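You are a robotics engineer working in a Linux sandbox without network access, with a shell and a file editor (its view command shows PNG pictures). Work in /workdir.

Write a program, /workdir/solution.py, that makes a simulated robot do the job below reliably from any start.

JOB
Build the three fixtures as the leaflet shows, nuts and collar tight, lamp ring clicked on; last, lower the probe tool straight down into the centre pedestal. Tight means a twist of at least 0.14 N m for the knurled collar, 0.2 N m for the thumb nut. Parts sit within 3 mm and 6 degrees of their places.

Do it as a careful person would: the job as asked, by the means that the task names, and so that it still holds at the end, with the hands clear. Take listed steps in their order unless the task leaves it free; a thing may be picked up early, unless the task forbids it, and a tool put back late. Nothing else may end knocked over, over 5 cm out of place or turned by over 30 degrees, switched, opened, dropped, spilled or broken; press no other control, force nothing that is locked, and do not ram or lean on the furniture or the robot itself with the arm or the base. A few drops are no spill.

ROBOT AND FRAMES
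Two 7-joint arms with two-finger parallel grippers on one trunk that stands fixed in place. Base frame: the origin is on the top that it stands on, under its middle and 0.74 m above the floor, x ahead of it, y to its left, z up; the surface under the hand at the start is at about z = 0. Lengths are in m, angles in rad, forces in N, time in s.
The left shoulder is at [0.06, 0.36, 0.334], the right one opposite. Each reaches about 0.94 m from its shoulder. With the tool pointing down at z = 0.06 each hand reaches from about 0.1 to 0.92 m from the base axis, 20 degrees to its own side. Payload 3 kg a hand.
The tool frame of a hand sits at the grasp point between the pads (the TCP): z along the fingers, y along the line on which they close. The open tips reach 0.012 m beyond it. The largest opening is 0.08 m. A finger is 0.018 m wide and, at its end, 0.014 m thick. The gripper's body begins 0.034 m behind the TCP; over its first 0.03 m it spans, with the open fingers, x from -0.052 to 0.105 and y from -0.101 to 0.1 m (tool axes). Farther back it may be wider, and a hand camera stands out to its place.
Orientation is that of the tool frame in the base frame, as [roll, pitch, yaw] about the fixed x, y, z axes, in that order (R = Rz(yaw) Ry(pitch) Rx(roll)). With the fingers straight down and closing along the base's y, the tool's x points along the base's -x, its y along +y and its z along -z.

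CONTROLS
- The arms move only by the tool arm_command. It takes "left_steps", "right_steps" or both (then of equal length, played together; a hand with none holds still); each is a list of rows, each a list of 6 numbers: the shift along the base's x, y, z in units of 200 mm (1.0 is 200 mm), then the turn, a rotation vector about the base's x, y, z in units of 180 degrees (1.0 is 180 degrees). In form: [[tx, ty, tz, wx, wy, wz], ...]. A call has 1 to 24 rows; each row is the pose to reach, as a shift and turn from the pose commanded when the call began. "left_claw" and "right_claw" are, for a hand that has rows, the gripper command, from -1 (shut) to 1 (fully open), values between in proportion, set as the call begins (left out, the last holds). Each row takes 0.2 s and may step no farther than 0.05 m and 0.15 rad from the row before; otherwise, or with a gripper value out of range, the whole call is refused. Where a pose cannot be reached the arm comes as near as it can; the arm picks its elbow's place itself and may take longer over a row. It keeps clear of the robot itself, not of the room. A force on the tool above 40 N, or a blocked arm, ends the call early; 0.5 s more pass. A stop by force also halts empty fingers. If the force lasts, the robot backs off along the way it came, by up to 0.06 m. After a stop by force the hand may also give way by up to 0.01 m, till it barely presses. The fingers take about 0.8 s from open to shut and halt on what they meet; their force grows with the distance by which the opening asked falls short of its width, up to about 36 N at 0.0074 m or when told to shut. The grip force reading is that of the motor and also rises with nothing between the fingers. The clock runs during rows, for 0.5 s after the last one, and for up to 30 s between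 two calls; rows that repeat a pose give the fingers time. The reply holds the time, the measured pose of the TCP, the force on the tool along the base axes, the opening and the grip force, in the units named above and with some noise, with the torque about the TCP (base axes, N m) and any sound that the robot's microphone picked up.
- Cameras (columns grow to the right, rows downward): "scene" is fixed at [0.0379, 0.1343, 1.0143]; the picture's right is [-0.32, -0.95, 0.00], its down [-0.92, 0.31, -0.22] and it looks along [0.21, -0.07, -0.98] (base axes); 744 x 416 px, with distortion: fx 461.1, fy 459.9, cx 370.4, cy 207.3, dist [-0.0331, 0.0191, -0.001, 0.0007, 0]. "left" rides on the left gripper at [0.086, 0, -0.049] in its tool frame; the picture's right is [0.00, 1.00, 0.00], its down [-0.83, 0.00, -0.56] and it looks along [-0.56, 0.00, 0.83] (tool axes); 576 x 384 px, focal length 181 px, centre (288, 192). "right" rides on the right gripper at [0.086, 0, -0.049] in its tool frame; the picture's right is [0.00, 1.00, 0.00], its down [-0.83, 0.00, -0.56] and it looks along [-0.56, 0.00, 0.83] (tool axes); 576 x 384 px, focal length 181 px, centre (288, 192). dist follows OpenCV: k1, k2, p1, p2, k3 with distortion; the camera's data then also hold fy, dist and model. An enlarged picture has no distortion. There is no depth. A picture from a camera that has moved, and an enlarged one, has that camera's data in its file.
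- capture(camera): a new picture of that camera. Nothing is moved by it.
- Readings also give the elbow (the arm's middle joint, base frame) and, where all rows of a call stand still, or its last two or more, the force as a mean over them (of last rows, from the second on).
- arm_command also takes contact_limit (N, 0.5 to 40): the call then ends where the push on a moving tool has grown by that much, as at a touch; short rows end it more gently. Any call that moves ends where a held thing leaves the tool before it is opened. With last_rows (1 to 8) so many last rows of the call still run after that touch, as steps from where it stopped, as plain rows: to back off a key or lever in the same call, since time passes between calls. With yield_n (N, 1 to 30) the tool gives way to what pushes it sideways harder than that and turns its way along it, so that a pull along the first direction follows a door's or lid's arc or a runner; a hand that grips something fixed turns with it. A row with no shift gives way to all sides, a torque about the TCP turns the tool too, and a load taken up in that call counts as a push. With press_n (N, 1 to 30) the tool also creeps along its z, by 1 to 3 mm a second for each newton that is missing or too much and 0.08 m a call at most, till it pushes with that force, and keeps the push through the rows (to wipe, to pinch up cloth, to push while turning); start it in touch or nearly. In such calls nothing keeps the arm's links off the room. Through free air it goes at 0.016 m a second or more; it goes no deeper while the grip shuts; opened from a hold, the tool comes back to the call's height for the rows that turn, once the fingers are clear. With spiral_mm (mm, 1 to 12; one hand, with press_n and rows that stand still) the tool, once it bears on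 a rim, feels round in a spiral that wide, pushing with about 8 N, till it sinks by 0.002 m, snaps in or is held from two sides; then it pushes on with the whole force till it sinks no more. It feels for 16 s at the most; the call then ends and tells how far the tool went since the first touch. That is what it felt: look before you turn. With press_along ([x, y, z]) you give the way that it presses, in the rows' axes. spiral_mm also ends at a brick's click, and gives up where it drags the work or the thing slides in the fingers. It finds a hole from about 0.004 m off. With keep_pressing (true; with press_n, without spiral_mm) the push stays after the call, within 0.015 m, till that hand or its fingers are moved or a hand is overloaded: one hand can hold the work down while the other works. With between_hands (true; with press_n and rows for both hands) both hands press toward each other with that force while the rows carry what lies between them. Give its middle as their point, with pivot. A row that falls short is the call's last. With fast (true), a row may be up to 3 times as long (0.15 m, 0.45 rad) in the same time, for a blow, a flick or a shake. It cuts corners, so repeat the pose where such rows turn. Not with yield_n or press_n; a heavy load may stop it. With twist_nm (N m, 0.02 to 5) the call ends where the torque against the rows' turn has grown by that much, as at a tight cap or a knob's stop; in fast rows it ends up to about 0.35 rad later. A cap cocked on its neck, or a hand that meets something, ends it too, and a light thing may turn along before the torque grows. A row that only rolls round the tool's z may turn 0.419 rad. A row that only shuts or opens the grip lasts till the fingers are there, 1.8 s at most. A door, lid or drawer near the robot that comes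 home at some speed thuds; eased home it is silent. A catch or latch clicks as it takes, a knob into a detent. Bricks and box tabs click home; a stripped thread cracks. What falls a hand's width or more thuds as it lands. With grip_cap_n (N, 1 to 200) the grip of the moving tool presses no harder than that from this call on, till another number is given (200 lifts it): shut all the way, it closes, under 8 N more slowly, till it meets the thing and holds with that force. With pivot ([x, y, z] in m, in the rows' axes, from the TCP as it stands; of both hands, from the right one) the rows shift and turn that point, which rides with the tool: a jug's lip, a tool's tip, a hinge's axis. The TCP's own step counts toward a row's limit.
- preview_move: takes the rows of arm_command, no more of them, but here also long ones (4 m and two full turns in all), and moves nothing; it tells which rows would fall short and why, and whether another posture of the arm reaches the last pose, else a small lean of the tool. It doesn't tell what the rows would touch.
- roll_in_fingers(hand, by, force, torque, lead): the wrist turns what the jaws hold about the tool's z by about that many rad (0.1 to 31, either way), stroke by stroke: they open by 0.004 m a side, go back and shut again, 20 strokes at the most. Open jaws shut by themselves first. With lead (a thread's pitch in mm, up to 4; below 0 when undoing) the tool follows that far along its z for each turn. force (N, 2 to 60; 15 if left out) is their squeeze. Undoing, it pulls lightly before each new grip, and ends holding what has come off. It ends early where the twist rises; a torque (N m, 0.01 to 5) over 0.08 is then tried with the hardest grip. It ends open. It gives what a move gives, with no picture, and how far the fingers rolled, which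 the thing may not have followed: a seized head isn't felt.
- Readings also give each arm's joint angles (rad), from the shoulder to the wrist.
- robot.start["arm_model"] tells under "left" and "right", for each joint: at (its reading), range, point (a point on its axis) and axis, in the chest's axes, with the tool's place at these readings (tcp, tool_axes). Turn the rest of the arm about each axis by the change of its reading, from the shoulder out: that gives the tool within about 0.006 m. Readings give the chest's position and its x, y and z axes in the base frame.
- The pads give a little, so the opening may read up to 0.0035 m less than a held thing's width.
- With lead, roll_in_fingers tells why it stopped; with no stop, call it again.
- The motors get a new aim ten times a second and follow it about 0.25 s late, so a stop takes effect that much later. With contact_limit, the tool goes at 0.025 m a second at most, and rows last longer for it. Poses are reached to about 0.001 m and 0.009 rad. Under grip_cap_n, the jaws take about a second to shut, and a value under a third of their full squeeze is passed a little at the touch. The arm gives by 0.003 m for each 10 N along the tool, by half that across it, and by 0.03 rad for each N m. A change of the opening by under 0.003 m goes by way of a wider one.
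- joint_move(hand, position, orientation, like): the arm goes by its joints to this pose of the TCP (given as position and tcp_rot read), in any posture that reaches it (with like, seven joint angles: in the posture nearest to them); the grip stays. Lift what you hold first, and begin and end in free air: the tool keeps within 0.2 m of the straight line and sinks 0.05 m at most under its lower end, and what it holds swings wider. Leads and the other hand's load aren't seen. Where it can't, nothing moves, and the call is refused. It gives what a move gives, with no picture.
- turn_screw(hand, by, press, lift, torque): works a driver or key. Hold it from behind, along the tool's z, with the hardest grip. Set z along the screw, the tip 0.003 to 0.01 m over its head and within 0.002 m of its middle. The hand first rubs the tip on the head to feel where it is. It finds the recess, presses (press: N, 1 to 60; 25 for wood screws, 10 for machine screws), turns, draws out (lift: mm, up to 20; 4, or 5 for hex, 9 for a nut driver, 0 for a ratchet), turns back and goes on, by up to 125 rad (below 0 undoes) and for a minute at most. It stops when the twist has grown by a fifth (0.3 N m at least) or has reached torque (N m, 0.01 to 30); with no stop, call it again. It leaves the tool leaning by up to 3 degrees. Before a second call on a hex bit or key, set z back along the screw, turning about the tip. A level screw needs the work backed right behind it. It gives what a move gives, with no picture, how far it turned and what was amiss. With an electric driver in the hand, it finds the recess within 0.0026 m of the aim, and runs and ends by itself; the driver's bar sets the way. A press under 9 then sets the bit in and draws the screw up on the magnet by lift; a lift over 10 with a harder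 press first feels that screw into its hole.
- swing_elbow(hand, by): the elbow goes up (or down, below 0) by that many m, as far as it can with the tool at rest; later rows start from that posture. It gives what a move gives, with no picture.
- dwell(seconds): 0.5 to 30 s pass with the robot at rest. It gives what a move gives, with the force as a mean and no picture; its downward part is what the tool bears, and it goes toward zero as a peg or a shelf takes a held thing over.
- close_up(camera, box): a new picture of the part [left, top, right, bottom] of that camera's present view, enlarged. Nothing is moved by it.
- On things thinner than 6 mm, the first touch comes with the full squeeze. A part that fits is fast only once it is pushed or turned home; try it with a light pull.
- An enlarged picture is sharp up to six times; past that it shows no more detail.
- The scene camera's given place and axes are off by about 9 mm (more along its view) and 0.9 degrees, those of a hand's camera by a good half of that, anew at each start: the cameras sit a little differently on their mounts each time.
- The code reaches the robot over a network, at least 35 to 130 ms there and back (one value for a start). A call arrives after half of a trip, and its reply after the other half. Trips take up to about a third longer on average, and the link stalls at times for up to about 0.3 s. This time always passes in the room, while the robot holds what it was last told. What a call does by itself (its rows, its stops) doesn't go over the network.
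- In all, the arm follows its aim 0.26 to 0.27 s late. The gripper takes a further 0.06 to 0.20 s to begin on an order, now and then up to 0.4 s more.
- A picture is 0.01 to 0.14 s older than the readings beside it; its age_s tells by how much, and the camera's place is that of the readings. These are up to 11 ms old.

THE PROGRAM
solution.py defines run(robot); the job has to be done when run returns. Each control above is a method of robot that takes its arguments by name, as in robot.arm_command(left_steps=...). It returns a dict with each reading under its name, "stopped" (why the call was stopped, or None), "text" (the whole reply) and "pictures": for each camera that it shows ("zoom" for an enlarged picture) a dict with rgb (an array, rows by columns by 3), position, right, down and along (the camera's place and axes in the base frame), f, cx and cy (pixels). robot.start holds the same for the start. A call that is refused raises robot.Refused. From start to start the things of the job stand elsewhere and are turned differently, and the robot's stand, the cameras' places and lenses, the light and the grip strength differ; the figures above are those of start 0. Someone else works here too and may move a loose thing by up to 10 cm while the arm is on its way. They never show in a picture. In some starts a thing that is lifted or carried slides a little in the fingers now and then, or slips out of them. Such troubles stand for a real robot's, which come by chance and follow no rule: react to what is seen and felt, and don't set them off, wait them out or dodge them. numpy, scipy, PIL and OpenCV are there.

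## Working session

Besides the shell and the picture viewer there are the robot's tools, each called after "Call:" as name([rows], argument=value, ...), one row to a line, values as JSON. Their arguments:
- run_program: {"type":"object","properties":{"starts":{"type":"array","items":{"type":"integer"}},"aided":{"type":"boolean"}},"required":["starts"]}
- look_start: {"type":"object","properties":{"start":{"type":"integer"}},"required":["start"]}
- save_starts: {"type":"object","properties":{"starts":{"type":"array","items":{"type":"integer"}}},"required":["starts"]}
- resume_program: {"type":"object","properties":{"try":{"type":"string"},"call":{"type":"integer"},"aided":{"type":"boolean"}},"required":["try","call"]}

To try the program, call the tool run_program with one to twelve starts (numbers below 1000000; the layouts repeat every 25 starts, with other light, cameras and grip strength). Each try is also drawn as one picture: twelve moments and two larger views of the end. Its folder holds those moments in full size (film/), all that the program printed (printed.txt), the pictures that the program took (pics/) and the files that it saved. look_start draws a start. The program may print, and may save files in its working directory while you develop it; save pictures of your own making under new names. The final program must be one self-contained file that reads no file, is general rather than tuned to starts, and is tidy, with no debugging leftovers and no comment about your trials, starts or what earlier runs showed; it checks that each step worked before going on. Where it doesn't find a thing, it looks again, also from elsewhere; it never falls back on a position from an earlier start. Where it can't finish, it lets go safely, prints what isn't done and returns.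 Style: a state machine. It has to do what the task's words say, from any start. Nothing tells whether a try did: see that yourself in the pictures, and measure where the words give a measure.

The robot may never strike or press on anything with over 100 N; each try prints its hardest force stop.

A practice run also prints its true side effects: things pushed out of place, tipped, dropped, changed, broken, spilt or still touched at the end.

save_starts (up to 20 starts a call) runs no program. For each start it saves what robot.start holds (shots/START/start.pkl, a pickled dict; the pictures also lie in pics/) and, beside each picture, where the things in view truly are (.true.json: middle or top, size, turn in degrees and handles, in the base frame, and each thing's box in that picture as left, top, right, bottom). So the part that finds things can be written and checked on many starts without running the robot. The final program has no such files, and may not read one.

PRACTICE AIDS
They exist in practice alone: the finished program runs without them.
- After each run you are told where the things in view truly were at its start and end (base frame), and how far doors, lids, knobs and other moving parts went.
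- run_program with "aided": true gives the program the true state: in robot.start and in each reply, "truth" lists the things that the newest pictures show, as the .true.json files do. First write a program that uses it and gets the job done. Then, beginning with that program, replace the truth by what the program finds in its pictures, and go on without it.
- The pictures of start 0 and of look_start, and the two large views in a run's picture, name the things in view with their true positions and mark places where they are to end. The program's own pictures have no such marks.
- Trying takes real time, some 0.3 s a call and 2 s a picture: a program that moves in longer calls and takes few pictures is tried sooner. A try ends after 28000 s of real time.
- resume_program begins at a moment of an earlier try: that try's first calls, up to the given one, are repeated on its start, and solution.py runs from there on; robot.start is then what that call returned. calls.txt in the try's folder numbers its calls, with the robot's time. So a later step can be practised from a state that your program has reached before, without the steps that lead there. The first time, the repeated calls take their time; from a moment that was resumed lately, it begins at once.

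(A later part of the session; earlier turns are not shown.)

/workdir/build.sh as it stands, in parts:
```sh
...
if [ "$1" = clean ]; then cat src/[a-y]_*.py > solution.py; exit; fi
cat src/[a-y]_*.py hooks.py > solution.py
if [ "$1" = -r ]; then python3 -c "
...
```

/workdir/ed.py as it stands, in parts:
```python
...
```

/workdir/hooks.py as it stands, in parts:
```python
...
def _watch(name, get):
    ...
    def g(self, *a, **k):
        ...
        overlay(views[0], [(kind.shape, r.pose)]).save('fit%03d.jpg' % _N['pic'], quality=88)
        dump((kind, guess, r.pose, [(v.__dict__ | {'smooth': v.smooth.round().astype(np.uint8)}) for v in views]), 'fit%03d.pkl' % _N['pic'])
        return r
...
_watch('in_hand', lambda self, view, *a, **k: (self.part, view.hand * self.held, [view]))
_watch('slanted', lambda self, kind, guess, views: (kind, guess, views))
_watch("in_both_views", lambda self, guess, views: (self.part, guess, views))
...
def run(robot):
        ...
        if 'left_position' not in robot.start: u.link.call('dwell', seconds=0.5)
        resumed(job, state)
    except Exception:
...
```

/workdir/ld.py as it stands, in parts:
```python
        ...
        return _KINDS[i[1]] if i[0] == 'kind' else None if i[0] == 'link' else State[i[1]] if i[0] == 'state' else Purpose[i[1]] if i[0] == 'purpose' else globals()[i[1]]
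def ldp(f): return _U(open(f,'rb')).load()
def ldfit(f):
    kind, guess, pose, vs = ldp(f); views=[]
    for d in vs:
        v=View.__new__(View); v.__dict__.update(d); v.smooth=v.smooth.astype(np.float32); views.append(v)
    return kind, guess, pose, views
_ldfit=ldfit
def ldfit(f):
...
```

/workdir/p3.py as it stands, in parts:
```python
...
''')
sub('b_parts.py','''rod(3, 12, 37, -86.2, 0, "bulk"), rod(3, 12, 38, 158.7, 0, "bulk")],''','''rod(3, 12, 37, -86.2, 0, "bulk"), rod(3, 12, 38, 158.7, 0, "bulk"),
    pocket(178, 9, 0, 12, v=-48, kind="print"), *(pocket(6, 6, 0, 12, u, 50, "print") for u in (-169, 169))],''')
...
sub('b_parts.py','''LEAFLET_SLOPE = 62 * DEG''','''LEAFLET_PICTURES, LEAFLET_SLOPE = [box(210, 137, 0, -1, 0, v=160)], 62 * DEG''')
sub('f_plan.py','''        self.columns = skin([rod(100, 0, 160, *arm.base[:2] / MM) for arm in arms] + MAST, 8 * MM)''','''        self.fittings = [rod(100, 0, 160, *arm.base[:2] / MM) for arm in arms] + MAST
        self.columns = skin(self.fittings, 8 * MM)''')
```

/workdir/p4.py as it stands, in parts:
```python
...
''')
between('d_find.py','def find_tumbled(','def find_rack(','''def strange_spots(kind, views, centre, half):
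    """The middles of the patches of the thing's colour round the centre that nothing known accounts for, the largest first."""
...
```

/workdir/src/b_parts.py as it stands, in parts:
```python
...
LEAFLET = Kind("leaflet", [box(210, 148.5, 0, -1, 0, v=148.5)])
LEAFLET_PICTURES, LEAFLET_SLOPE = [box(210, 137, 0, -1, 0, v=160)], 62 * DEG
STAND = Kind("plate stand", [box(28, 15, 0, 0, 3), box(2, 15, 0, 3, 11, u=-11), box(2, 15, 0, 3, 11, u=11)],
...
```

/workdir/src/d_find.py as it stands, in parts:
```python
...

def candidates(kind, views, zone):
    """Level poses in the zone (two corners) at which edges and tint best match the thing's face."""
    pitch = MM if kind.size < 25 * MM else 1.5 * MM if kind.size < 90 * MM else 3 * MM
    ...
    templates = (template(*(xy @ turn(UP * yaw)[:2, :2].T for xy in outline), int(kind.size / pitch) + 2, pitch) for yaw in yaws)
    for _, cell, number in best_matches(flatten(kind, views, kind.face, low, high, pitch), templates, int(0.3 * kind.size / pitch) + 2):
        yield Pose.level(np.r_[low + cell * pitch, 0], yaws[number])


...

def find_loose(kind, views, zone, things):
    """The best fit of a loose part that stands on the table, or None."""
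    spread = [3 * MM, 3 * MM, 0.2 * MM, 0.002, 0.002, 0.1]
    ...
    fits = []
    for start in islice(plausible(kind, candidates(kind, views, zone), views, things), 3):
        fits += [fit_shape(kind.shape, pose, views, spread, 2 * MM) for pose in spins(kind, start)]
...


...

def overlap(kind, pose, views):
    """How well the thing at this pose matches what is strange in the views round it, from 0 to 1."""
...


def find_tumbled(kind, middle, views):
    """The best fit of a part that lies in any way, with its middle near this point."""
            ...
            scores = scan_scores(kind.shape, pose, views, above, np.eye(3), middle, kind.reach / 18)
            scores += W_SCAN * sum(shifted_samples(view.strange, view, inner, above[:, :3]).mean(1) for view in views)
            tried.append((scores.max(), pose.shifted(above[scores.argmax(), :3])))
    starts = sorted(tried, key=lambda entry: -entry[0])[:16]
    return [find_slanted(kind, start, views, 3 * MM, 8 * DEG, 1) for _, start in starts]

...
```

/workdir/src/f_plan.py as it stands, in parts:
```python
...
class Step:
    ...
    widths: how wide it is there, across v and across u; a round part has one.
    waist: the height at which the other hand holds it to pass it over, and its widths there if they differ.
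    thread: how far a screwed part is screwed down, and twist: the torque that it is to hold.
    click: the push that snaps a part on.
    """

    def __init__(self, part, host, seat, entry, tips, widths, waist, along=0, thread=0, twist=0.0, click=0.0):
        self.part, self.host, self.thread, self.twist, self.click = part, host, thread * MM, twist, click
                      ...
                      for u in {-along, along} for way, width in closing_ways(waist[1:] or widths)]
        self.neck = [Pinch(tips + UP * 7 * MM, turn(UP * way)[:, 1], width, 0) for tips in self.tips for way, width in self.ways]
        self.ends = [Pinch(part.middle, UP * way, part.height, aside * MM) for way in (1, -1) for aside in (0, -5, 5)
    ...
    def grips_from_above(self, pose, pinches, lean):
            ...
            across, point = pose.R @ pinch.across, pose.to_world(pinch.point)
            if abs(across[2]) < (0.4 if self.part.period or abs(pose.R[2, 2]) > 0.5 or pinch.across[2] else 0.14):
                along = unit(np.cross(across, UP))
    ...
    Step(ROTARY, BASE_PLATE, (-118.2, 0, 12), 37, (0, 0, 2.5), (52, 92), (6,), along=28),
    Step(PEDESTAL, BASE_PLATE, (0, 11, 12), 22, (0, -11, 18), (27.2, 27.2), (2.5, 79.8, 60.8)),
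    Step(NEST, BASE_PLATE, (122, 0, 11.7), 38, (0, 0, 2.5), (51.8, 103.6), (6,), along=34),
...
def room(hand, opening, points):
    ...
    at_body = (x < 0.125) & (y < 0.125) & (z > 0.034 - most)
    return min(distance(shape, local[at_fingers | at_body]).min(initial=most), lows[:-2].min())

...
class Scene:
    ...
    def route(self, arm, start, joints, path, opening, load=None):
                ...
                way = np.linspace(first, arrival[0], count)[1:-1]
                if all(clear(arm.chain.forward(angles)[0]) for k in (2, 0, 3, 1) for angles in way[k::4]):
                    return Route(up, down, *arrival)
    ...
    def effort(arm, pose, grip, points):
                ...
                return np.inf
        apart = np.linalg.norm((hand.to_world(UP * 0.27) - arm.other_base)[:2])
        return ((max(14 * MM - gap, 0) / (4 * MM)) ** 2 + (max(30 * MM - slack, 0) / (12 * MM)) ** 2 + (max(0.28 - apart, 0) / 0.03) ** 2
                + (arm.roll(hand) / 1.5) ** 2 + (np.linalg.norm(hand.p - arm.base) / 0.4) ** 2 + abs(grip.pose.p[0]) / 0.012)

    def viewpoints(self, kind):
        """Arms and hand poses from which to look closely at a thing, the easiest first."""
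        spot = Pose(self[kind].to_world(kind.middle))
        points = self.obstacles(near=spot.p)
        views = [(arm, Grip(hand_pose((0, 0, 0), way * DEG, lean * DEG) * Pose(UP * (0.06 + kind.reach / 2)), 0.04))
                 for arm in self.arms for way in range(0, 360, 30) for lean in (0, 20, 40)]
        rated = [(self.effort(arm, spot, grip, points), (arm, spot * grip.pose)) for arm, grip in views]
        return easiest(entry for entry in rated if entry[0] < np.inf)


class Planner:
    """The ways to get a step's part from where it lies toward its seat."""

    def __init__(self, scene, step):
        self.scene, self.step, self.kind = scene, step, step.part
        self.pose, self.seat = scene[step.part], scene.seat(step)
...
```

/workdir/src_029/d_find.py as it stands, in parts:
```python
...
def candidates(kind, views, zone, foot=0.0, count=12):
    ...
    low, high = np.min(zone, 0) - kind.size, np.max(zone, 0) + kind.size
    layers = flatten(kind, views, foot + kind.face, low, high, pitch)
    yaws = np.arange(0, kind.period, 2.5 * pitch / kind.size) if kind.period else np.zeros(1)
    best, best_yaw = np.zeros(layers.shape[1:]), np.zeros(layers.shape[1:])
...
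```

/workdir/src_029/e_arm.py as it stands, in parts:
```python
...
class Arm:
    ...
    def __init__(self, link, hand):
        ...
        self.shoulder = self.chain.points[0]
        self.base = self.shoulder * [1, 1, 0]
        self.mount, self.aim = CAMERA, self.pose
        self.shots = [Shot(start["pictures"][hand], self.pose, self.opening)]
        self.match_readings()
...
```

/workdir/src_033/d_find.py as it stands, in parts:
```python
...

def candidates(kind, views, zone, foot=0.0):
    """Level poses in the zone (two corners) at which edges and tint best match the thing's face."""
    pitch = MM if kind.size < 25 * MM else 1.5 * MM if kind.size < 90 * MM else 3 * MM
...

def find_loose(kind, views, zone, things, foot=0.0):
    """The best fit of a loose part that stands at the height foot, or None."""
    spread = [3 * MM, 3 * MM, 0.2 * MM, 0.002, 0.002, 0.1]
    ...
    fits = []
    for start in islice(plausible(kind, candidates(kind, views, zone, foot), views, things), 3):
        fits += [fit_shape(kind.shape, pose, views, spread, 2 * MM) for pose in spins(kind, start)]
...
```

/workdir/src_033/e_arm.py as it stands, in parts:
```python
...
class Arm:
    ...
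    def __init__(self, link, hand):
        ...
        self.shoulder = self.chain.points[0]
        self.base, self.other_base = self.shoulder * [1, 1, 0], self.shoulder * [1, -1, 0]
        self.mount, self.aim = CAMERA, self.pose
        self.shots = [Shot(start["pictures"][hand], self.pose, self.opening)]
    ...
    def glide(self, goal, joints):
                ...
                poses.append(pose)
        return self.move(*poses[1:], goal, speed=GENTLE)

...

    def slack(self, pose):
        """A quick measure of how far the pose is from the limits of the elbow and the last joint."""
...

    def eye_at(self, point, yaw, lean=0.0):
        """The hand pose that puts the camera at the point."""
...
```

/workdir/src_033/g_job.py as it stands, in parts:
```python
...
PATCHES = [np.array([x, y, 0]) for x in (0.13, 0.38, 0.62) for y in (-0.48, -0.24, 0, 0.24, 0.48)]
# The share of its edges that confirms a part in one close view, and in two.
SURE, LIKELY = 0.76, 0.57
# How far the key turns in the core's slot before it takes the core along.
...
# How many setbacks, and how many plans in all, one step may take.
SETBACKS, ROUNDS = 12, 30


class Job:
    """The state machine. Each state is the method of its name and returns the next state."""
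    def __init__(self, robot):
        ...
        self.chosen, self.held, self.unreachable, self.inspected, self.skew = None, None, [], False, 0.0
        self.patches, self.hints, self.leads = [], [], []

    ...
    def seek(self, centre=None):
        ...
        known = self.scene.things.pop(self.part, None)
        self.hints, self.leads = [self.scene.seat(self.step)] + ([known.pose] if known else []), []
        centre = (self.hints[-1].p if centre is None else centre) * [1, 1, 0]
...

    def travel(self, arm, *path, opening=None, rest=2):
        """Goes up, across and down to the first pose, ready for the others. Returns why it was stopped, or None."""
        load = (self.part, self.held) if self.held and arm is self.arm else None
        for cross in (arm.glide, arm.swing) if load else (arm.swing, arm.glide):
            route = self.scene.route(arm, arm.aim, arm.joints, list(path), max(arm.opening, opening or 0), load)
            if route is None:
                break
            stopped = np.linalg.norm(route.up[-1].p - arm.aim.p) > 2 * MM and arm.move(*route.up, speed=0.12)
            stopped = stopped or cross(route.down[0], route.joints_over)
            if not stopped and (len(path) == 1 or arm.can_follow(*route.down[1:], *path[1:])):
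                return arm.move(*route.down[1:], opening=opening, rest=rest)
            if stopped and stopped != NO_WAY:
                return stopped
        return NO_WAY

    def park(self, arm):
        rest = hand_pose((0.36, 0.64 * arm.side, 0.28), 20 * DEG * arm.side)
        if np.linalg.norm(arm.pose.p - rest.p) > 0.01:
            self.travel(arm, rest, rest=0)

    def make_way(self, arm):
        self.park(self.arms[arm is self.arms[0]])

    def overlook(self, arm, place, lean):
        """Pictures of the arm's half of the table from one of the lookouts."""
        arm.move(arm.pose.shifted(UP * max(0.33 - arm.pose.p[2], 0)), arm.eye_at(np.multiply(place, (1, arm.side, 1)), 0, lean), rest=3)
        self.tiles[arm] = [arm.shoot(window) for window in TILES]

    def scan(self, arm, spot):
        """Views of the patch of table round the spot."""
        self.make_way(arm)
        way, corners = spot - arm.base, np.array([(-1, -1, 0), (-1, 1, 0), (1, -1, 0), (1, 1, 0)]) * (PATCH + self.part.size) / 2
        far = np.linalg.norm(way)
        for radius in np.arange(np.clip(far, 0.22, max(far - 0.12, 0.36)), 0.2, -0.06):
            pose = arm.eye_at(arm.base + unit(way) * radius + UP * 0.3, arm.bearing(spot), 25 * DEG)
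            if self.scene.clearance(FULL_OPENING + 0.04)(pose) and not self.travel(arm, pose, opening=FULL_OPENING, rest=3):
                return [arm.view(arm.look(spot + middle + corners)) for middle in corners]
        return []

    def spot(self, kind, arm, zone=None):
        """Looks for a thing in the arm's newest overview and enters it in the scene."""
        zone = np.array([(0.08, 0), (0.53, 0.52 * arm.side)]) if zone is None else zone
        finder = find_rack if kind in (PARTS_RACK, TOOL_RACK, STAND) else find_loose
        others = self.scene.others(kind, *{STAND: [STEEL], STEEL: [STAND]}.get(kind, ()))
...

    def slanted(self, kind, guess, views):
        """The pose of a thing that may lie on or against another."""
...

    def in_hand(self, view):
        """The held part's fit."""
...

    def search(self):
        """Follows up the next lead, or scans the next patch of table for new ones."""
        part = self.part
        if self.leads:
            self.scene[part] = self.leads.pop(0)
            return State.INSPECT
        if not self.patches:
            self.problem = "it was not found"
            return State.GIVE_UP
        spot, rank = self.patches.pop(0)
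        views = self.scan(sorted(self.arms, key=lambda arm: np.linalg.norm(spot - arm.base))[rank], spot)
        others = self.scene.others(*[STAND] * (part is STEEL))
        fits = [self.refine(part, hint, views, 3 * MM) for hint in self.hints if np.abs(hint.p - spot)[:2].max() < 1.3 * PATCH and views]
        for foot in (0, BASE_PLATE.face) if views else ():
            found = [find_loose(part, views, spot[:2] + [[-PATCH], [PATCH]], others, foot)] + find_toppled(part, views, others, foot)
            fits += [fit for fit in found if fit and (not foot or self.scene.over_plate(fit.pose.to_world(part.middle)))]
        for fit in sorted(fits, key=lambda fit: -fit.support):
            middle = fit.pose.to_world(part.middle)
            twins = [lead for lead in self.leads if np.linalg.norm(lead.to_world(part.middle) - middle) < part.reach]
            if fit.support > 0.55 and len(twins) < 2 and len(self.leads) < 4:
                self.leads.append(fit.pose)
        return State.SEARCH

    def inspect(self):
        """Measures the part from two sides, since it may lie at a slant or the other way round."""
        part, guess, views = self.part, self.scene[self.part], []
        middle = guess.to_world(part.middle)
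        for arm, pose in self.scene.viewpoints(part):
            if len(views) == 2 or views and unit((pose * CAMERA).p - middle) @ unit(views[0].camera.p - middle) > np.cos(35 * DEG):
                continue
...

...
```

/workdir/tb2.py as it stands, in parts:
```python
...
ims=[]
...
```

```bash
cd /workdir && cat > p5.py <<'E'
from ed import *
sub('d_find.py','W_SCAN *','0.3 *')
sub('d_find.py','''    return [find_slanted(kind, start, views, 3 * MM, 8 * DEG, 1) for _, start in starts]''',
'''    return max((find_slanted(kind, start, views, 3 * MM, 8 * DEG, 1) for _, start in starts), key=lambda fit: merit(kind, fit, views))''')
between('d_find.py','def overlap(','def find_tumbled(','''def merit(kind, fit, views):
    """The fit's support, and on top the share in which its outline agrees with what is strange round it."""
    shares = []
    for view in views:
        outline, around = view.silhouette([(fit.pose, kind.shape)]) > 0, np.zeros(view.known.shape, np.uint8)
        pixel, depth = view.project(fit.pose.to_world(kind.middle))
        if view.inside(pixel):
            cv2.circle(around, np.round(pixel).astype(int).tolist(), round(1.6 * kind.reach * view.f / depth), 1, -1)
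            either = (around * (view.strange > 0)).sum() + (view.strange[outline] < 0).sum() + 0.2 * outline.sum()
            shares.append((view.strange[outline] > 0).sum() / max(either, 1))
    return fit.support + (np.mean(shares) if shares else 0)


''')
sub('d_find.py','''def candidates(kind, views, zone):
    """Level poses in the zone (two corners) at''','''def candidates(kind, views, zone, foot=0.0):
    """Level poses in the zone (two corners) at''')
sub('d_find.py','''flatten(kind, views, kind.face, low, high, pitch), templates, int(0.3 * kind.size / pitch) + 2):
        yield Pose.level(np.r_[low + cell * pitch, 0], yaws[number])''','''layers, templates, int(0.3 * kind.size / pitch) + 2):
        yield Pose.level(np.r_[low + cell * pitch, foot], yaws[number])''')
sub('d_find.py','''    for _, cell, number in best_matches(layers,''','''    layers = flatten(kind, views, foot + kind.face, low, high, pitch)
    for _, cell, number in best_matches(layers,''')
sub('d_find.py','''def find_loose(kind, views, zone, things):
    """The best fit of a loose part that stands on the table, or None."""''','''def find_loose(kind, views, zone, things, foot=0.0):
    """The best fit of a loose part that stands at the height foot, or None."""''')
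sub('d_find.py','''plausible(kind, candidates(kind, views, zone), views, things), 3)''','''plausible(kind, candidates(kind, views, zone, foot), views, things), 3)''')

# arms
sub('e_arm.py','''        self.base, self.other_base = self.shoulder * [1, 1, 0], self.shoulder * [1, -1, 0]
''','''        self.base = self.shoulder * [1, 1, 0]
        self.other_arm = self.shoulder * [1, -1, 0] + [0.05, -0.03 * self.side, 0]
''')
sub('e_arm.py','''        return self.move(*poses[1:], goal, speed=GENTLE)''','''        return self.move(*poses[1:], goal, speed=GENTLE) if self.can_follow(*poses[1:], goal) else NO_WAY''')
between('e_arm.py','    def slack(self, pose):','    def eye_at(','''    def apart(self, pose):
        """How far the hand at this pose is from the room that the other arm takes up while it is parked."""
        return np.linalg.norm((pose.to_world(UP * 0.15) - self.other_arm)[:2]) - 0.2

    def slack(self, pose):
        """A quick measure of how far the pose is from the limits of the elbow and the last joint, and from the other arm."""
        flange, axis = pose.to_world(UP * 0.207), pose.R[:, 2]
        inward = self.shoulder + UP * 0.1 - flange
        span = np.linalg.norm(flange + 0.088 * unit(inward - axis * (inward @ axis)) - self.shoulder)
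        return min(span - 0.221, (0.705 - span) / 2, (155 * DEG - abs(self.roll(pose) + 45 * DEG * self.side)) / 10, self.apart(pose) / 2)

    def can_follow(self, *path):
        poses = self.trace((self.aim,) + path)
        rows = poses[:0:-(len(poses) // 25 + 1)][::-1]
        return "every row is in reach" in self.link.call("preview_move", **self.steps(poses[0], rows))["text"]

''')
sub('f_plan.py','''        apart = np.linalg.norm((hand.to_world(UP * 0.27) - arm.other_base)[:2])
        return ((max(14 * MM - gap, 0) / (4 * MM)) ** 2 + (max(30 * MM - slack, 0) / (12 * MM)) ** 2 + (max(0.28 - apart, 0) / 0.03) ** 2
''','''        return ((max(14 * MM - gap, 0) / (4 * MM)) ** 2 + (max(30 * MM - slack, 0) / (12 * MM)) ** 2
''')
sub('f_plan.py','''                if all(clear(arm.chain.forward(angles)[0]) for k in (2, 0, 3, 1) for angles in way[k::4]):''',
'''                hands = (arm.chain.forward(angles)[0] for k in (2, 0, 3, 1) for angles in way[k::4])
                if all(clear(hand) and arm.apart(hand) > min(arm.apart(start), 0) - 0.02 for hand in hands):''')
sub('f_plan.py','''    return min(distance(shape, local[at_fingers | at_body]).min(initial=most), lows[:-2].min())''',
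'''    tips = hand.p[2] - tip_drop(np.arcsin(up[0])) - abs(up[1]) * (opening / 2 + 0.014)
    return min(distance(shape, local[at_fingers | at_body]).min(initial=most), lows[:-2].min(), most if tips > 0 else tips)''')
between('f_plan.py','    def viewpoints(self, kind):','class Planner:','''    def viewpoints(self, kind):
        """Arms and hand poses from which to look closely at a thing, the easiest and least obstructed first."""
        spot, rated = Pose(self[kind].to_world(kind.middle)), []
        points, blockers = self.obstacles(near=spot.p), self.blockers(kind, spot.p)
        marks = self.things[kind].points[::len(kind.skin) // 30]
        for arm, way, lean, back in product(self.arms, range(0, 360, 30), (0, 20, 40), (0.06, 0.1)):
            grip = Grip(hand_pose((0, 0, 0), way * DEG, lean * DEG) * Pose(UP * (back + kind.reach / 2)), 0.04)
            effort, eye = self.effort(arm, spot, grip, points), (spot * grip.pose * CAMERA).p
            if effort < np.inf:
                unseen = sum(hidden(marks, eye, pose, shape, 0).mean() for pose, shape in blockers)
                rated.append((effort + 10 * unseen + 100 * back, (arm, spot * grip.pose)))
        return easiest(rated)


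''')

# job
sub('g_job.py','SETBACKS, ROUNDS = 12, 30','SETBACKS, ROUNDS = 12, 60')
sub('g_job.py','''        self.patches, self.hints, self.leads = [], [], []''','''        self.patches, self.hints, self.leads, self.spots = [], [], [], []''')
sub('g_job.py','''self.hints, self.leads = [self.scene.seat(self.step)] + ([known.pose] if known else []), []''','''self.hints, self.leads, self.spots = [self.scene.seat(self.step)] + ([known.pose] if known else []), [], []''')
between('g_job.py','    def travel(self, arm','    def overlook(','''    def travel(self, arm, *path, opening=None, rest=2):
        """Goes up, across and down to the first pose, ready for the others. Returns why it was stopped, or None."""
        load = (self.part, self.held) if self.held and arm is self.arm else None
        for number, cross in enumerate(((arm.glide, arm.swing) if load else (arm.swing, arm.glide)) * 2):
            if number == 2 and not self.sidestep(arm, load):
                break
            route = self.scene.route(arm, arm.aim, arm.joints, list(path), max(arm.opening, opening or 0), load)
            if route is None:
                break
            stopped = np.linalg.norm(route.up[-1].p - arm.aim.p) > 2 * MM and arm.move(*route.up, speed=0.12)
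            stopped = stopped or cross(route.down[0], route.joints_over)
            if not stopped and (len(path) == 1 or arm.can_follow(*route.down[1:], *path[1:])):
                return arm.move(*route.down[1:], opening=opening, rest=rest)
            if stopped and stopped != NO_WAY:
                return stopped
        return NO_WAY

    def sidestep(self, arm, load):
        """Takes a hand that is close to the other arm a step away from it. Returns whether it did."""
        away, clear = unit((arm.aim.p - arm.other_arm) * [1, 1, 0]), self.scene.clearance(arm.opening, load)
        for rise, way in product((0.02, 0.06, 0.1), (0, 45, -45)) if arm.apart(arm.aim) < 0.1 else ():
            raised = arm.aim.shifted(UP * rise)
            steps = [raised, raised.shifted(turn(UP * way * DEG) @ away * 0.05)]
            if all(map(clear, steps)) and arm.can_follow(*steps):
                return not arm.move(*steps, speed=0.1)
        return False

    def park(self, arm):
        rest = hand_pose((0.36, 0.64 * arm.side, 0.28), 20 * DEG * arm.side)
        return self.travel(arm, rest, rest=0) if np.linalg.norm(arm.pose.p - rest.p) > 0.01 else None

    def make_way(self, arm):
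        """Parks the other arm. Returns why that was stopped, or None."""
        return self.park(self.arms[arm is self.arms[0]])

''')
between('g_job.py','    def scan(self, arm, spot):','    def spot(','''    def scan(self, arm, spot):
        """Views of the patch of table round the spot."""
        way, corners = spot - arm.base, np.array([(-1, -1, 0), (-1, 1, 0), (1, -1, 0), (1, 1, 0)]) * (PATCH + self.part.size) / 2
        far, clear = np.linalg.norm(way), self.scene.clearance(FULL_OPENING + 0.04)
        for radius in np.arange(np.clip(far, 0.22, max(far - 0.12, 0.36)), 0.2, -0.06):
            pose = arm.eye_at(arm.base + unit(way) * radius + UP * 0.3, arm.bearing(spot), 25 * DEG)
            if arm.apart(pose) > 0.03 and clear(pose) and not (self.make_way(arm) or self.travel(arm, pose, opening=FULL_OPENING, rest=3)):
                return self.masked([arm.view(arm.look(spot + middle + corners)) for middle in corners])
        return []

    def masked(self, views):
        """The views with masks for all that is known, except the part."""
        return [view.among(self.scene.others(self.part), [(Pose(), self.scene.fittings)], 3 * self.part.reach ** 2) for view in views]

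''')
between('g_job.py','    def slanted(self','    def in_hand(','''    def slanted(self, guess, views):
        """The fit of the part if it lies on or against another thing."""
        start = Pose.level(guess.p, guess.yaw) if guess.tilt < 30 * DEG else guess
        return find_slanted(self.part, start.shifted(UP * 4 * MM), views, 7.5 * MM, 24 * DEG, 6)

''')
between('g_job.py','    def search(self):','    def feasible(','''    def search(self):
        """Follows up the next lead, or scans the next patch of table for new ones."""
        part = self.part
        if self.leads:
            self.scene[part] = self.leads.pop(0)
            return State.INSPECT
        if not self.patches:
            self.problem = "it was not found"
            return State.GIVE_UP
        spot, rank = self.patches.pop(0)
        views, rated = self.scan(sorted(self.arms, key=lambda arm: np.linalg.norm(spot - arm.base))[rank], spot), []
        for fit in filter(None, self.sightings(views, spot)) if views else ():
            if fit.support > LIKELY - 0.02 and fit.count > FEWEST:
                rated.append((-merit(part, fit, views), fit.pose))
                if rated[-1][0] < -SURE - 0.5:
                    break
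        for pose in easiest(rated):
            middle = pose.to_world(part.middle)
            if len(self.leads) < 4 and all(np.linalg.norm(lead.to_world(part.middle) - middle) > 0.012 for lead in self.leads):
                self.leads.append(pose)
        return State.SEARCH

    def sightings(self, views, spot):
        """Fits of the part in the views of the patch round the spot: where it was, standing, lying, and as a mere shape."""
        part, others = self.part, self.scene.others(*[STAND] * (self.part is STEEL))
        yield from (self.refine(part, hint, views, 3 * MM) for hint in self.hints if np.abs(hint.p - spot)[:2].max() < 1.3 * PATCH)
        for foot in (0, BASE_PLATE.face):
            fit = find_loose(part, views, spot[:2] + [[-PATCH], [PATCH]], others, foot)
            yield fit if fit and bool(foot) == self.scene.over_plate(fit.pose.p) else None
        for rest in part.rests[1:]:
            yield from find_lying(part, rest, views, others)
        for point in strange_spots(part, views, spot, 1.3 * PATCH)[:2]:
            if on_table(point) and all(np.linalg.norm(point - old) > 0.015 for old in self.spots):
                self.spots.append(point)
                yield Fit(self.scene.let_down(part, Pose(point)), LIKELY, 2 * FEWEST)

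    def inspect(self):
        """Measures the part from two sides, since it may lie at a slant or the other way round."""
        part, guess, views = self.part, self.scene[self.part], []
        middle = guess.to_world(part.middle)
        for arm, pose in self.scene.viewpoints(part):
            if len(views) == 2 or views and unit((pose * CAMERA).p - middle) @ unit(views[0].camera.p - middle) > np.cos(35 * DEG):
                continue
            if not (self.make_way(arm) or self.travel(arm, pose, opening=0.04 + CLEARANCE)):
                frame = step_grid((1, 1), (1, 1), 0) @ (pose * CAMERA).R.T * (part.reach + 14 * MM)
                views.append(arm.view(arm.look(middle + frame)))
        fit = self.measure(guess, self.masked(views)) if views else None
        if fit and fit.support > (LIKELY if len(views) == 2 else SURE - 0.06) and fit.count > FEWEST:
            self.scene[part], self.patches, self.inspected = fit.pose, [], True
            return State.PLAN
        if not self.patches:
            return self.retry("it is not where it was", self.seek())
        del self.scene.things[part]
        return State.SEARCH

    def measure(self, guess, views):
        """The best fit of the part near the guess. The less orderly it lies, the better the views have to confirm that."""
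        part = self.part
        fit = self.recognise(lookalikes(part, guess), views, 6 * MM)
        views = [view.behind(self.scene.blockers(part, guess.p)) for view in views]
        for finder in (lambda: self.slanted(fit.pose, views), lambda: self.tumbled(guess, views) if fit.support < SURE else fit):
            free = finder()
            if merit(part, free, views) > merit(part, fit, views) + 0.08 and part.lowest(free.pose) > -2 * MM:
                fit = free
        return fit

    def tumbled(self, guess, views):
        middle = guess.to_world(self.part.middle)
        return find_tumbled(self.part, np.r_[middle[:2], max(middle[2], 16 * MM)], views)

''')
sub('g_job.py','''        self.make_way(self.arm)
        stopped = self.travel(self.arm, *self.descent(self.chosen), opening=grip.width + CLEARANCE)''','''        stopped = self.make_way(self.arm) or self.travel(self.arm, *self.descent(self.chosen), opening=grip.width + CLEARANCE)''')
sub('g_job.py','''SURE, LIKELY = 0.76, 0.57''','''SURE, LIKELY, FEWEST = 0.76, 0.57, 80''')
sub('g_job.py','''# The share of its edges that confirms a part in one close view, and in two.''','''# The share of its edges that confirms a part in one close view, and in two; and the fewest edge points that count.''')
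sub('g_job.py','''class Job:''','''def on_table(point):
    return 0 < point[0] < 0.7 and abs(point[1]) < 0.62


class Job:''')
sub('hooks.py',"""_watch('slanted', lambda self, kind, guess, views: (kind, guess, views))""","""_watch('slanted', lambda self, guess, views: (self.part, guess, views))
_watch('tumbled', lambda self, guess, views: (self.part, guess, views))""")
sub('hooks.py',"""(v.__dict__ | {'smooth': v.smooth.round().astype(np.uint8)})""","""(v.__dict__ | {'smooth': v.smooth.round().astype(np.uint8), 'known': None, 'fields': {}, 'strange': None})""")
sub('hooks.py',"""        resumed(job, state)""","""        old = job.scene; job.scene = Scene(job.arms); job.spots = getattr(job, 'spots', [])
        for k, t in old.things.items(): job.scene[k] = t.pose
        for a in job.arms: a.other_arm = Arm.OTHER(a)
        resumed(job, state)""")
open('hooks.py','a').write('''Arm.OTHER = lambda a: a.shoulder * [1, -1, 0] + [0.05, -0.03 * a.side, 0]
_search = Job.search
def search(self):
    n = len(self.leads); r = _search(self)
    if not n and self.leads: log('  *leads', ' '.join('%s t%d' % (np.round(l.to_world(self.part.middle) * 1000).astype(int), l.tilt / DEG) for l in self.leads))
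    return r
Job.search = search
''')
sub('ld.py',"""def ldp(f): return _U(open(f,'rb')).load()""","""def ldp(f):
    r=_U(open(f,'rb')).load()
    if 'state' in os.path.basename(f):
        job=r[1]; old=job['scene']; job['scene']=Scene(job['arms'])
        for k,t in old.things.items(): job['scene'][k]=t.pose
        for a in job['arms']: a.other_arm=a.shoulder * [1, -1, 0] + [0.05, -0.03 * a.side, 0]
    return r""")
E
python3 p5.py && ./build.sh && grep -n "other_base" src/*.py; cat t4.py c8 t8.py | head -90
```

```text
from dev import *
import time,sys
class FakeRobot:
    def __init__(s,st): s.start=pickle.load(open(f'shots/{st}/start.pkl','rb'))
_old=open('t4old.py').read() if os.path.exists('t4old.py') else ''
def job_of(st):
    job=Job(FakeRobot(st)); sc=job.scene
    ks={k.name:k for k in [BASE_PLATE,LEAFLET,PARTS_RACK,TOOL_RACK,STAND]+[s.part for s in STEPS]}
    for n,(p,R) in pickle.load(open(f'cache/map{st}.pkl','rb')).items(): sc[ks[n]]=Pose(p,R)
    if STAND not in sc.things: sc[STAND]=Pose.level((0.33,0.213,0),-90*DEG)
    return job
if __name__=='__main__':
  cv2.setNumThreads(1)
  for st in map(int,sys.argv[1:]):
    job=job_of(st); sc=job.scene; out=[]; t0=time.time()
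    for job.done,step in enumerate(STEPS):
        s=step.part.name[:6]; t1=time.time()
        for k in range(4):
            pose=sc[step.part]; r=job.plan(); p=job.chosen
            if r is not State.APPROACH: s+=' %s(%.0f,%.0f)'%(r.name,*pose.p[:2]*1000); break
            if p.purpose is Purpose.SEAT:
                g=[room(x*p.grip.pose,p.grip.width+CLEARANCE,sc.obstacles(step.part))*1000 for x in(pose,p.goal)]
                s+=' %s'%(p.arm.hand[0].upper())+(' gap%.0f/%.0f'%tuple(g) if min(g)<5 else ''); break
            s+=' %s-%s%.0f'%(p.purpose.name.lower(),p.arm.hand[0],p.grip.pose.tilt/DEG)+(str(((p.goal.p-pose.p)[:2]*1000).round()) if p.purpose is Purpose.DRAG else ''); sc[step.part]=p.goal
        sc[step.part]=Pose.level((sc[step.host]*step.seat).p,-90*DEG); (len(s)>9 or time.time()-t1>4) and out.append(s+' %.0fs'%(time.time()-t1))
    print(st,'; '.join(out),'%.0fs'%(time.time()-t0),flush=True)
(timeout ${3:-500} python3 t8.py $1 ${2:-30} > /tmp/a.txt 2>&1 & timeout ${3:-500} python3 t8.py $(($1+1)) ${2:-30} > /tmp/b.txt 2>&1; wait); cat /tmp/a.txt /tmp/b.txt | sed -E 's/\.[0-9]//g; s/yaw /y/; s/tilt /t/' > /tmp/c.txt; wc -l < /tmp/c.txt; grep -vE "\)  (fetch-[lr][0-9]+ )?seat-[lr]0$" /tmp/c.txt
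"""coverage of the planner for dropped parts: random rest poses"""
from t4 import *
cv2.setNumThreads(1)
def scene_at(st,done):
    job=job_of(st); sc=job.scene
    for step in STEPS[:done]: sc[step.part]=Pose.level((sc[step.host]*step.seat).p,-90*DEG)
    job.done=done; job.fastened=False
    for a in job.arms:
        rest=hand_pose((0.36,0.64*a.side,0.28),20*DEG*a.side); a.aim=rest; job.link.readings=dict(job.link.readings); job.link.readings[a.hand+'_joint angles']=a.posture([rest])[0]
    return job
def solve(job):
    sc,step=job.scene,job.step; s=''; job.rounds=0
    for k in range(4):
        pose=sc[step.part]; t=time.time(); r=job.plan(); p=job.chosen; t=time.time()-t
        if r is not State.APPROACH: return s+' FAIL %.0fs'%t
        s+=' %s-%s%.0f'%(p.purpose.name.lower(),p.arm.hand[0],(pose*p.grip.pose).tilt/DEG)+(' %.0fs'%t if t>5 else '')
        if p.purpose is Purpose.PASS: s+='@%.0f,%.0f'%tuple((p.goal*p.sequel.grip.pose).p[::2]*1000); p=p.sequel
        if p.purpose is Purpose.SEAT: return s
        sc[step.part]=sc.let_down(step.part,p.goal) if p.purpose is Purpose.DRAG else p.goal
    return s+' LOOP'
if __name__=='__main__':
    rng=np.random.default_rng(int(sys.argv[1]))
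    for n in range(int(sys.argv[2])):
        done=int(rng.integers(18)); st=int(rng.integers(12)); job=scene_at(st,done); sc=job.scene; kind=job.part
        a,b=sc[kind].p,sc.seat(job.step).p
        k=int(rng.integers(len(kind.toppled)+(kind not in TOOLS and kind not in (BARREL,CONTACT)))); rest=(kind.toppled+[Pose()])[k]
        for tries in range(200):
            xy=a+(b-a)*rng.uniform(0,1)+rng.normal(0,0.04,3); xy[2]=0
            pose=Pose.level(xy,rng.uniform(-np.pi,np.pi))*rest
            pts=pose.to_world(kind.skin)
            if sc.over_plate(pose.to_world(kind.middle)): pose=pose.shifted(UP*0.012); pts=pts+UP*0.012
            if all(distance(t.kind.shape,t.pose.to_local(pts)).min()>-0.3*MM for t in sc.others(kind,LEAFLET)) and cKDTree(sc.columns).query(pts)[0].min()>.008 and min(np.linalg.norm(pose.p-a.base) for a in job.arms)>.11 and sc[LEAFLET].to_local(pts)[:,2].min()>0: break
        sc[kind]=pose
        print(n,st,kind.name,show(Pose(pose.to_world(kind.middle),pose.R)),solve(job),flush=True)
```

```bash
cd /workdir && cat > t9.py <<'E'
"""planner on the hard real cases"""
from t8 import *
import ld
C=[('033_start8',165,CHROME,(358,205,18),None),]
from tb import case
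def tumb(ids,mid):
    mid=np.array(mid)*MM; V=[]
    for i in ids:
        kind,scene,views=case(i); V.append(max(views,key=lambda v:min(*v.project(mid)[0],*(v.size-v.project(mid)[0]))).behind(scene.blockers(kind,mid)))
    f=ld.find_tumbled(kind,mid,V)
    return kind.name,{k.name:(t.pose.p,t.pose.R) for k,t in scene.things.items()}|{kind.name:(f.pose.p,f.pose.R)}
if not os.path.exists('cache/hard.pkl'):
    pickle.dump([tumb(*c) for c in (((62,63),(363,208,16)),((102,103),(374,183,16)),((107,),(438,-341,25)),((59,60),(443,175,16)),((86,),(417,-556,25)),((80,),(286,-362,16)))],open('cache/hard.pkl','wb'))
ks={k.name:k for k in [BASE_PLATE,LEAFLET,PARTS_RACK,TOOL_RACK,STAND]+[s.part for s in STEPS]}
H=pickle.load(open('cache/hard.pkl','rb'))
def hard(n):
    name,things=H[n]; done=[s.part.name for s in STEPS].index(name); job=scene_at(8,done); job.scene.things={}
    for k,(p,R) in things.items(): job.scene[ks[k]]=Pose(p,R)
    return job
if __name__=='__main__':
  for n in map(int,sys.argv[1:]):
    job=hard(n); pose=job.scene[job.part]
    print(n,job.part.name,show(Pose(pose.to_world(job.part.middle),pose.R)),solve(job),flush=True)
E
sed -i 's/kind.toppled+\[Pose()\]/kind.rests[1:]+[Pose()]/; s/len(kind.toppled)+/len(kind.rests)-1+/' t8.py
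(timeout 550 python3 t9.py 0 1 2 3 4 5 > o1.txt 2>&1 & timeout 550 python3 t4.py 0 1 2 3 4 5 6 7 8 9 10 11 > o2.txt 2>&1; wait); cat o1.txt o2.txt
```

```text
0 chrome barrel (358.3 204.8 18.4 yaw 96.2 tilt 128.6)  pass-l3@420,130
solution_src:1277: RuntimeWarning: invalid value encountered in arcsin
1 chrome barrel (374.4 180.1 16.1 yaw 86.1 tilt 61.5)  drag-l35 fetch-l15 6s pass-r0@420,100
2 stylus tool (437.4 -338.0 38.1 yaw -102.2 tilt 179.7)  drag-r15 pass-r45@400,130
3 first thumb nut (440.1 173.3 10.6 yaw 102.3 tilt 54.4)  fetch-l25 seat-l0
4 pedestal block (414.5 -543.7 25.1 yaw -65.1 tilt 120.3)  FAIL 8s
5 reader housing (289.7 -362.7 20.3 yaw 33.3 tilt 147.3)  drag-r25 pass-r25@420,130 seat-r0
0 pedest fetch-r45 R 2s; second fetch-r15 L 4s; steel  fetch-r0 L 2s; blue r drag-l50[ 38. -12.] fetch-l35 L 3s; knurle R gap20/5 1s; lamp r fetch-l15 L 3s; reader fetch-l0 R 2s 22s
1 pedest fetch-r40 R 1s; nest b drag-r35[-7. 39.] L 1s; second fetch-r0 L 2s; steel  drag-l27[ 24. -32.] drag-r42[-18. -36.] drag-r38[10. 39.] drag-r42[  9. -39.] 26s; blue r fetch-l40 L 6s; knurle R gap20/5 0s; reader fetch-l0 R 2s 42s
2 pedest fetch-r40 R 2s; nest b drag-r40[31. 26.] L 2s; second fetch-r15 L 2s; steel  GIVE_UP(325,172) 7s; blue r drag-l50[ 36. -18.] fetch-l40 L 4s; knurle R gap20/5 0s; lamp r fetch-l35 L 3s; reader fetch-r25 R 2s 26s
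3 rotary R gap3/10 0s; pedest fetch-r15 R 2s; nest b fetch-r40 R 3s; second fetch-r25 L 3s; steel  GIVE_UP(322,256) 7s; knurle fetch-l35 L gap13/5 4s; lamp r fetch-l25 L 3s; reader fetch-l0 R 1s 26s
4 pedest fetch-r40 R 1s; nest b fetch-l25 L 2s; second fetch-r25 L 3s; steel  GIVE_UP(267,172) 5s; blue r fetch-l40 L 5s; knurle R gap20/5 1s; lamp r fetch-l40 L 5s; reader fetch-l0 R gap4/20 2s 29s
5 pedest fetch-r15 R 2s; second fetch-r0 L 4s; steel  drag-r23[-40.  -4.] drag-l24[-37. -14.] drag-l22[39.  9.] drag-l24[-40.  -0.] 18s; blue r fetch-l40 L 6s; spring L gap5/20 1s; knurle R gap20/5 1s; lamp r fetch-l25 L 5s; reader fetch-r25 R 2s 41s
6 pedest fetch-r35 R 1s; nest b drag-r35[ 3. 40.] fetch-l25 L 3s; second fetch-r15 L 3s; steel  GIVE_UP(313,253) 4s; blue r drag-l50[ 33. -23.] fetch-l40 L 5s; green  fetch-l25 L 3s; knurle R gap15/5 1s; lamp r fetch-l15 L 3s; reader fetch-l0 R 2s 28s
7 rotary R gap3/20 0s; pedest fetch-r25 L 2s; nest b drag-r50[18. 57.] fetch-l25 L 5s; second fetch-r25 L 4s; steel  GIVE_UP(348,204) 10s; blue r fetch-r25 L 5s; knurle R gap20/5 1s; lamp r drag-l50[39.  8.] fetch-l40 L 5s; reader fetch-l0 R 2s 39s
8 pedest fetch-r50 R 2s; nest b fetch-l25 L 2s; second fetch-r25 L 7s; green  fetch-l45 L 3s; knurle R gap15/5 1s; reader fetch-r25 R 2s 22s
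9 pedest fetch-r50 R 2s; nest b fetch-l25 L 2s; second fetch-r15 L gap4/13 4s; steel  GIVE_UP(343,196) 6s; blue r fetch-l35 L 5s; knurle R gap20/5 1s; lamp r fetch-l35 L 5s; reader fetch-l0 R 2s 30s
10 pedest fetch-r55 R 1s; second fetch-r0 L 4s; steel  drag-l22[-13. -38.] drag-l22[-18. -36.] drag-l22[23. 33.] drag-l22[-29. -28.] 20s; blue r fetch-l35 L 4s; green  fetch-l40 L 3s; knurle R gap20/5 1s; lamp r fetch-l25 L 4s; reader fetch-r35 R 2s 43s
11 pedest fetch-r15 L 2s; second fetch-r0 L 4s; steel  GIVE_UP(247,250) 4s; blue r drag-l50[ 37. -14.] fetch-l35 L 6s; knurle R gap20/5 0s; lamp r fetch-l15 L 5s; reader fetch-r25 R gap3/20 2s 27s
```

```bash
cd /workdir && cat > p6.py <<'E'
from ed import *
sub('f_plan.py','''    tips = hand.p[2] - tip_drop(np.arcsin(up[0])) - abs(up[1]) * (opening / 2 + 0.014)
    return min(distance(shape, local[at_fingers | at_body]).min(initial=most), lows[:-2].min(), most if tips > 0 else tips)''',
'''    tips = hand.p[2] - tip_drop(np.arctan2(up[0], up[2])) - abs(up[1]) * (opening / 2 + 0.014)
    return min(distance(shape, local[at_fingers | at_body]).min(initial=most), lows[:-2].min(), most if tips > -3 * MM else tips)''')
sub('f_plan.py','''    waist: the height at which the other hand holds it to pass it over, and its widths there if they differ.
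''','''    waist: the height at which the other hand holds it to pass it over, and its widths there if they differ.
    brim: the places (u, v) at which that hand can also hold its foot, from above and below.
''')
sub('f_plan.py','''waist, along=0, thread=0''','''waist, along=0, brim=(), thread=0''')
sub('f_plan.py','''        self.neck = [''','''        self.waist += [Pinch(np.r_[place, waist[0]] * MM, UP * way, 2 * waist[0] * MM, 0) for place in brim for way in (1, -1)]
        self.neck = [''')
sub('f_plan.py','''(2.5, 79.8, 60.8)),''','''(2.5, 79.8, 60.8), brim=product((-25, 25), (-31, 0, 31))),''')
sub('f_plan.py','''            if abs(across[2]) < (0.4 if self.part.period or abs(pose.R[2, 2]) > 0.5 or pinch.across[2] else 0.14):''',
'''            if abs(across[2]) < (0.6 if self.part.period or abs(pose.R[2, 2]) > 0.5 or pinch.across[2] else 0.14):''')
E
python3 p6.py; python3 - <<'E'
from ld import *
H=pickle.load(open('cache/hard.pkl','rb')); p=ldp('runs/033_start8/state386.pkl')[1]['scene'][HOUSING]
H[5][1]['reader housing']=(p.p,p.R); pickle.dump(H,open('cache/hard.pkl','wb'))
E
(timeout 550 python3 t9.py 0 1 2 3 4 5 > o1.txt 2>&1 & timeout 550 python3 t4.py 1 2 3 5 7 10 > o2.txt 2>&1; wait); cat o1.txt o2.txt
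```

```text
0 chrome barrel (358.3 204.8 18.4 yaw 96.2 tilt 128.6)  pass-l3 6s@420,130
1 chrome barrel (374.4 180.1 16.1 yaw 86.1 tilt 61.5)  drag-l35 fetch-l15 9s pass-r0 6s@420,100
2 stylus tool (437.4 -338.0 38.1 yaw -102.2 tilt 179.7)  drag-r15 pass-r45@400,130
3 first thumb nut (440.1 173.3 10.6 yaw 102.3 tilt 54.4)  fetch-l25 seat-l0
4 pedestal block (414.5 -543.7 25.1 yaw -65.1 tilt 120.3)  pass-r30@420,100
5 reader housing (285.1 -360.7 7.2 yaw -130.8 tilt 0.0)  fetch-l15 seat-r0
1 pedest fetch-r40 R 2s; nest b drag-r35[-7. 39.] L 2s; second fetch-r0 L 4s; steel  fetch-r15 L 2s; blue r fetch-l40 L 8s; knurle R gap20/5 0s; reader fetch-l0 R 2s 25s
2 pedest fetch-r40 R 2s; nest b drag-r40[31. 26.] L 2s; second fetch-r15 L 4s; steel  drag-r18[-60.  -5.] R 10s; blue r drag-l50[ 36. -18.] fetch-l40 L 5s; knurle R gap20/5 1s; lamp r fetch-l35 L 4s; reader fetch-r25 R 2s 35s
3 rotary R gap3/10 0s; pedest fetch-r15 R 1s; nest b fetch-r40 R 2s; second fetch-r25 L 3s; knurle fetch-l35 L gap13/5 4s; lamp r fetch-l25 L 4s; reader fetch-l0 R 2s 20s
5 pedest fetch-r15 R 2s; second fetch-r0 L 3s; steel  drag-l23[-40.  -4.] drag-l15[-37. -14.] drag-l14[39.  9.] drag-l15[-40.  -0.] 12s; blue r fetch-l40 L 6s; spring L gap5/20 1s; knurle R gap20/5 1s; lamp r fetch-l25 L 5s; reader fetch-r25 R 2s 34s
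7 rotary R gap3/20 0s; pedest fetch-r25 L 2s; nest b drag-r50[18. 57.] fetch-l25 L 7s; second fetch-r25 L 4s; steel  GIVE_UP(348,204) 7s; blue r fetch-r25 L 5s; knurle R gap20/5 1s; lamp r drag-l50[39.  8.] fetch-l40 L 6s; reader fetch-l0 R 2s 38s
10 pedest fetch-r55 R 2s; second fetch-r0 L 4s; steel  drag-l21[-13. -38.] drag-l22[-18. -36.] drag-l22[23. 33.] drag-l22[-29. -28.] 7s; blue r fetch-l35 L 4s; green  fetch-l40 L 4s; knurle R gap20/5 0s; lamp r fetch-l25 L 5s; reader fetch-r35 R 2s 34s
```

```bash
cd /workdir && python3 - <<'E'
from t4 import *
for st in range(12):
    job=job_of(st); print(st,show(job.scene[STEEL]),show(job.scene[STAND]), [ (t['centre'],t.get('size')) for n,t in truth(st).items() if 'steel' in n or 'adapter' in n])
E
grep -h "slanted steel" runs/03[12]_start*/log.txt | cut -c1-120 | head -30
```

```text
0 (338.5 214.8 8.1 yaw 88.8 tilt 4.2) (330.0 213.0 0.0 yaw -90.0 tilt 0.0) [([0.339, 0.216, 0.014], [0.044, 0.038, 0.005])]
1 (261.3 228.0 -2.7 yaw 105.2 tilt 3.2) (331.0 212.4 -0.0 yaw 90.4 tilt 0.0) [([0.261, 0.228, 0.003], [0.044, 0.038, 0.005])]
2 (325.0 171.7 -3.5 yaw 88.8 tilt 3.9) (330.0 211.4 -0.0 yaw 89.8 tilt 0.0) [([0.325, 0.174, 0.005], [0.044, 0.038, 0.005])]
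3 (322.3 256.3 -3.1 yaw 86.0 tilt 1.1) (328.9 211.9 -0.0 yaw 89.4 tilt 0.0) [([0.323, 0.257, 0.004], [0.044, 0.038, 0.005])]
4 (267.0 172.4 -6.8 yaw 81.4 tilt 2.4) (330.7 212.4 -0.0 yaw 90.7 tilt 0.0) [([0.268, 0.174, 0.003], [0.044, 0.038, 0.005])]
5 (326.4 178.7 -1.1 yaw 122.9 tilt 10.3) (329.0 212.9 -0.0 yaw 88.8 tilt 0.0) [([0.326, 0.18, 0.009], [0.044, 0.038, 0.005])]
6 (312.6 253.3 -7.1 yaw 91.3 tilt 11.1) (329.1 213.2 -0.0 yaw 89.8 tilt 0.0) [([0.313, 0.253, 0.004], [0.044, 0.038, 0.005])]
7 (347.9 204.0 -1.7 yaw 91.8 tilt 9.2) (328.8 212.4 -0.0 yaw 89.8 tilt 0.0) [([0.347, 0.206, 0.011], [0.044, 0.038, 0.005])]
8 (328.9 214.0 8.0 yaw 90.7 tilt 2.9) (330.0 213.0 0.0 yaw -90.0 tilt 0.0) [([0.33, 0.215, 0.014], [0.044, 0.038, 0.005])]
9 (343.5 196.2 3.2 yaw 87.2 tilt 20.0) (331.0 212.1 -0.0 yaw 90.7 tilt 0.0) [([0.344, 0.198, 0.01], [0.044, 0.038, 0.005])]
10 (289.8 236.1 -2.8 yaw 55.9 tilt 7.9) (330.5 212.6 -0.0 yaw 90.1 tilt 0.0) [([0.29, 0.237, 0.004], [0.044, 0.038, 0.005])]
11 (247.4 250.1 -6.0 yaw 92.7 tilt 2.9) (330.7 212.0 -0.0 yaw 89.9 tilt 0.0) [([0.249, 0.251, 0.003], [0.044, 0.038, 0.005])]
  FIT74 slanted steel plate sup 0.96 n343 d=[-0.21  1.27  1.75] (338.8 216.1 14.7 y101.0 t179.6)
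  FIT82 slanted steel plate sup 0.99 n326 d=[-0.1   0.    4.79] (310.1 80.9 33.4 y173.7 t179.8)
  FIT91 slanted steel plate sup 0.90 n620 d=[0.19 1.37 2.23] (218.1 54.6 0.2 y90.2 t0.6)
  FIT52 slanted steel plate sup 0.96 n514 d=[-0.04  0.16  1.52] (261.4 228.8 -0.4 y105.2 t0.4)
  FIT93 slanted steel plate sup 0.93 n553 d=[0.41 1.   4.38] (325.3 173.7 1.7 y88.9 t6.1)
  FIT99 slanted steel plate sup 0.83 n544 d=[-0.15  0.05  1.13] (293.2 159.7 -0.4 y87.9 t3.1)
  FIT102 slanted steel plate sup 0.92 n352 d=[-0.03 -0.04  0.13] (293.0 159.7 4.4 y88.8 t179.3)
  FIT108 slanted steel plate sup 0.87 n544 d=[-0.06  0.01 -0.02] (291.2 158.8 -0.7 y-91.8 t0.6)
  FIT57 slanted steel plate sup 0.68 n588 d=[ 0.4   0.33 -1.52] (326.6 181.0 8.6 y123.9 t14.8)
  FIT62 slanted steel plate sup 0.94 n553 d=[0.08 0.61 3.32] (326.2 180.6 5.9 y123.4 t13.7)
  FIT68 slanted steel plate sup 0.89 n331 d=[ 0.45 -0.11  5.45] (312.8 171.5 10.2 y179.5 t170.2)
  FIT78 slanted steel plate sup 0.97 n331 d=[-0.05 -0.12  4.63] (310.4 82.7 33.2 y-53.4 t179.4)
  FIT87 slanted steel plate sup 0.98 n330 d=[-0.05  0.11  0.45] (259.3 61.2 16.2 y96.4 t179.4)
  FIT93 slanted steel plate sup 0.83 n100 d=[-0.38  0.19  0.25] (299.0 -40.2 17.2 y68.0 t173.1)
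  FIT85 slanted steel plate sup 0.82 n350 d=[-0.38  1.38  4.54] (312.9 254.3 5.5 y94.4 t175.3)
  FIT95 slanted steel plate sup 0.89 n371 d=[-2.48  2.43  5.17] (309.9 81.4 33.6 y-7.9 t179.8)
  FIT39 slanted steel plate sup 0.92 n544 d=[-0.13  0.41  4.16] (322.6 256.5 1.1 y86.0 t4.6)
  FIT33 slanted steel plate sup 0.86 n544 d=[-0.79  1.42  5.4 ] (267.9 174.2 -0.4 y81.6 t0.6)
```

```bash
cd /workdir && cat > p7.py <<'E'
from ed import *
sub('b_parts.py','''LEAFLET_PICTURES, LEAFLET_SLOPE =''','''LEAFLET.skin += UP * 4 * MM  # a wider berth, since a hand's edge could pass between the points of so large a face
LEAFLET_PICTURES, LEAFLET_SLOPE =''')
open('xdrop.py','a').write('''
_seek = Job.seek
def seek(self, centre=None):
    r = _seek(self, centre); self.patches = self.patches[:7]
    return r
Job.seek = seek
SETBACKS = 6
''')
sub('xdrop.py','SEED = 1','SEED = 2')
E
python3 p7.py; python3 t9.py 3; ./build.sh xdrop.py; cp -r src src_035
```

```text
3 first thumb nut (440.1 173.3 10.6 yaw 102.3 tilt 54.4)  FAIL 3s
```

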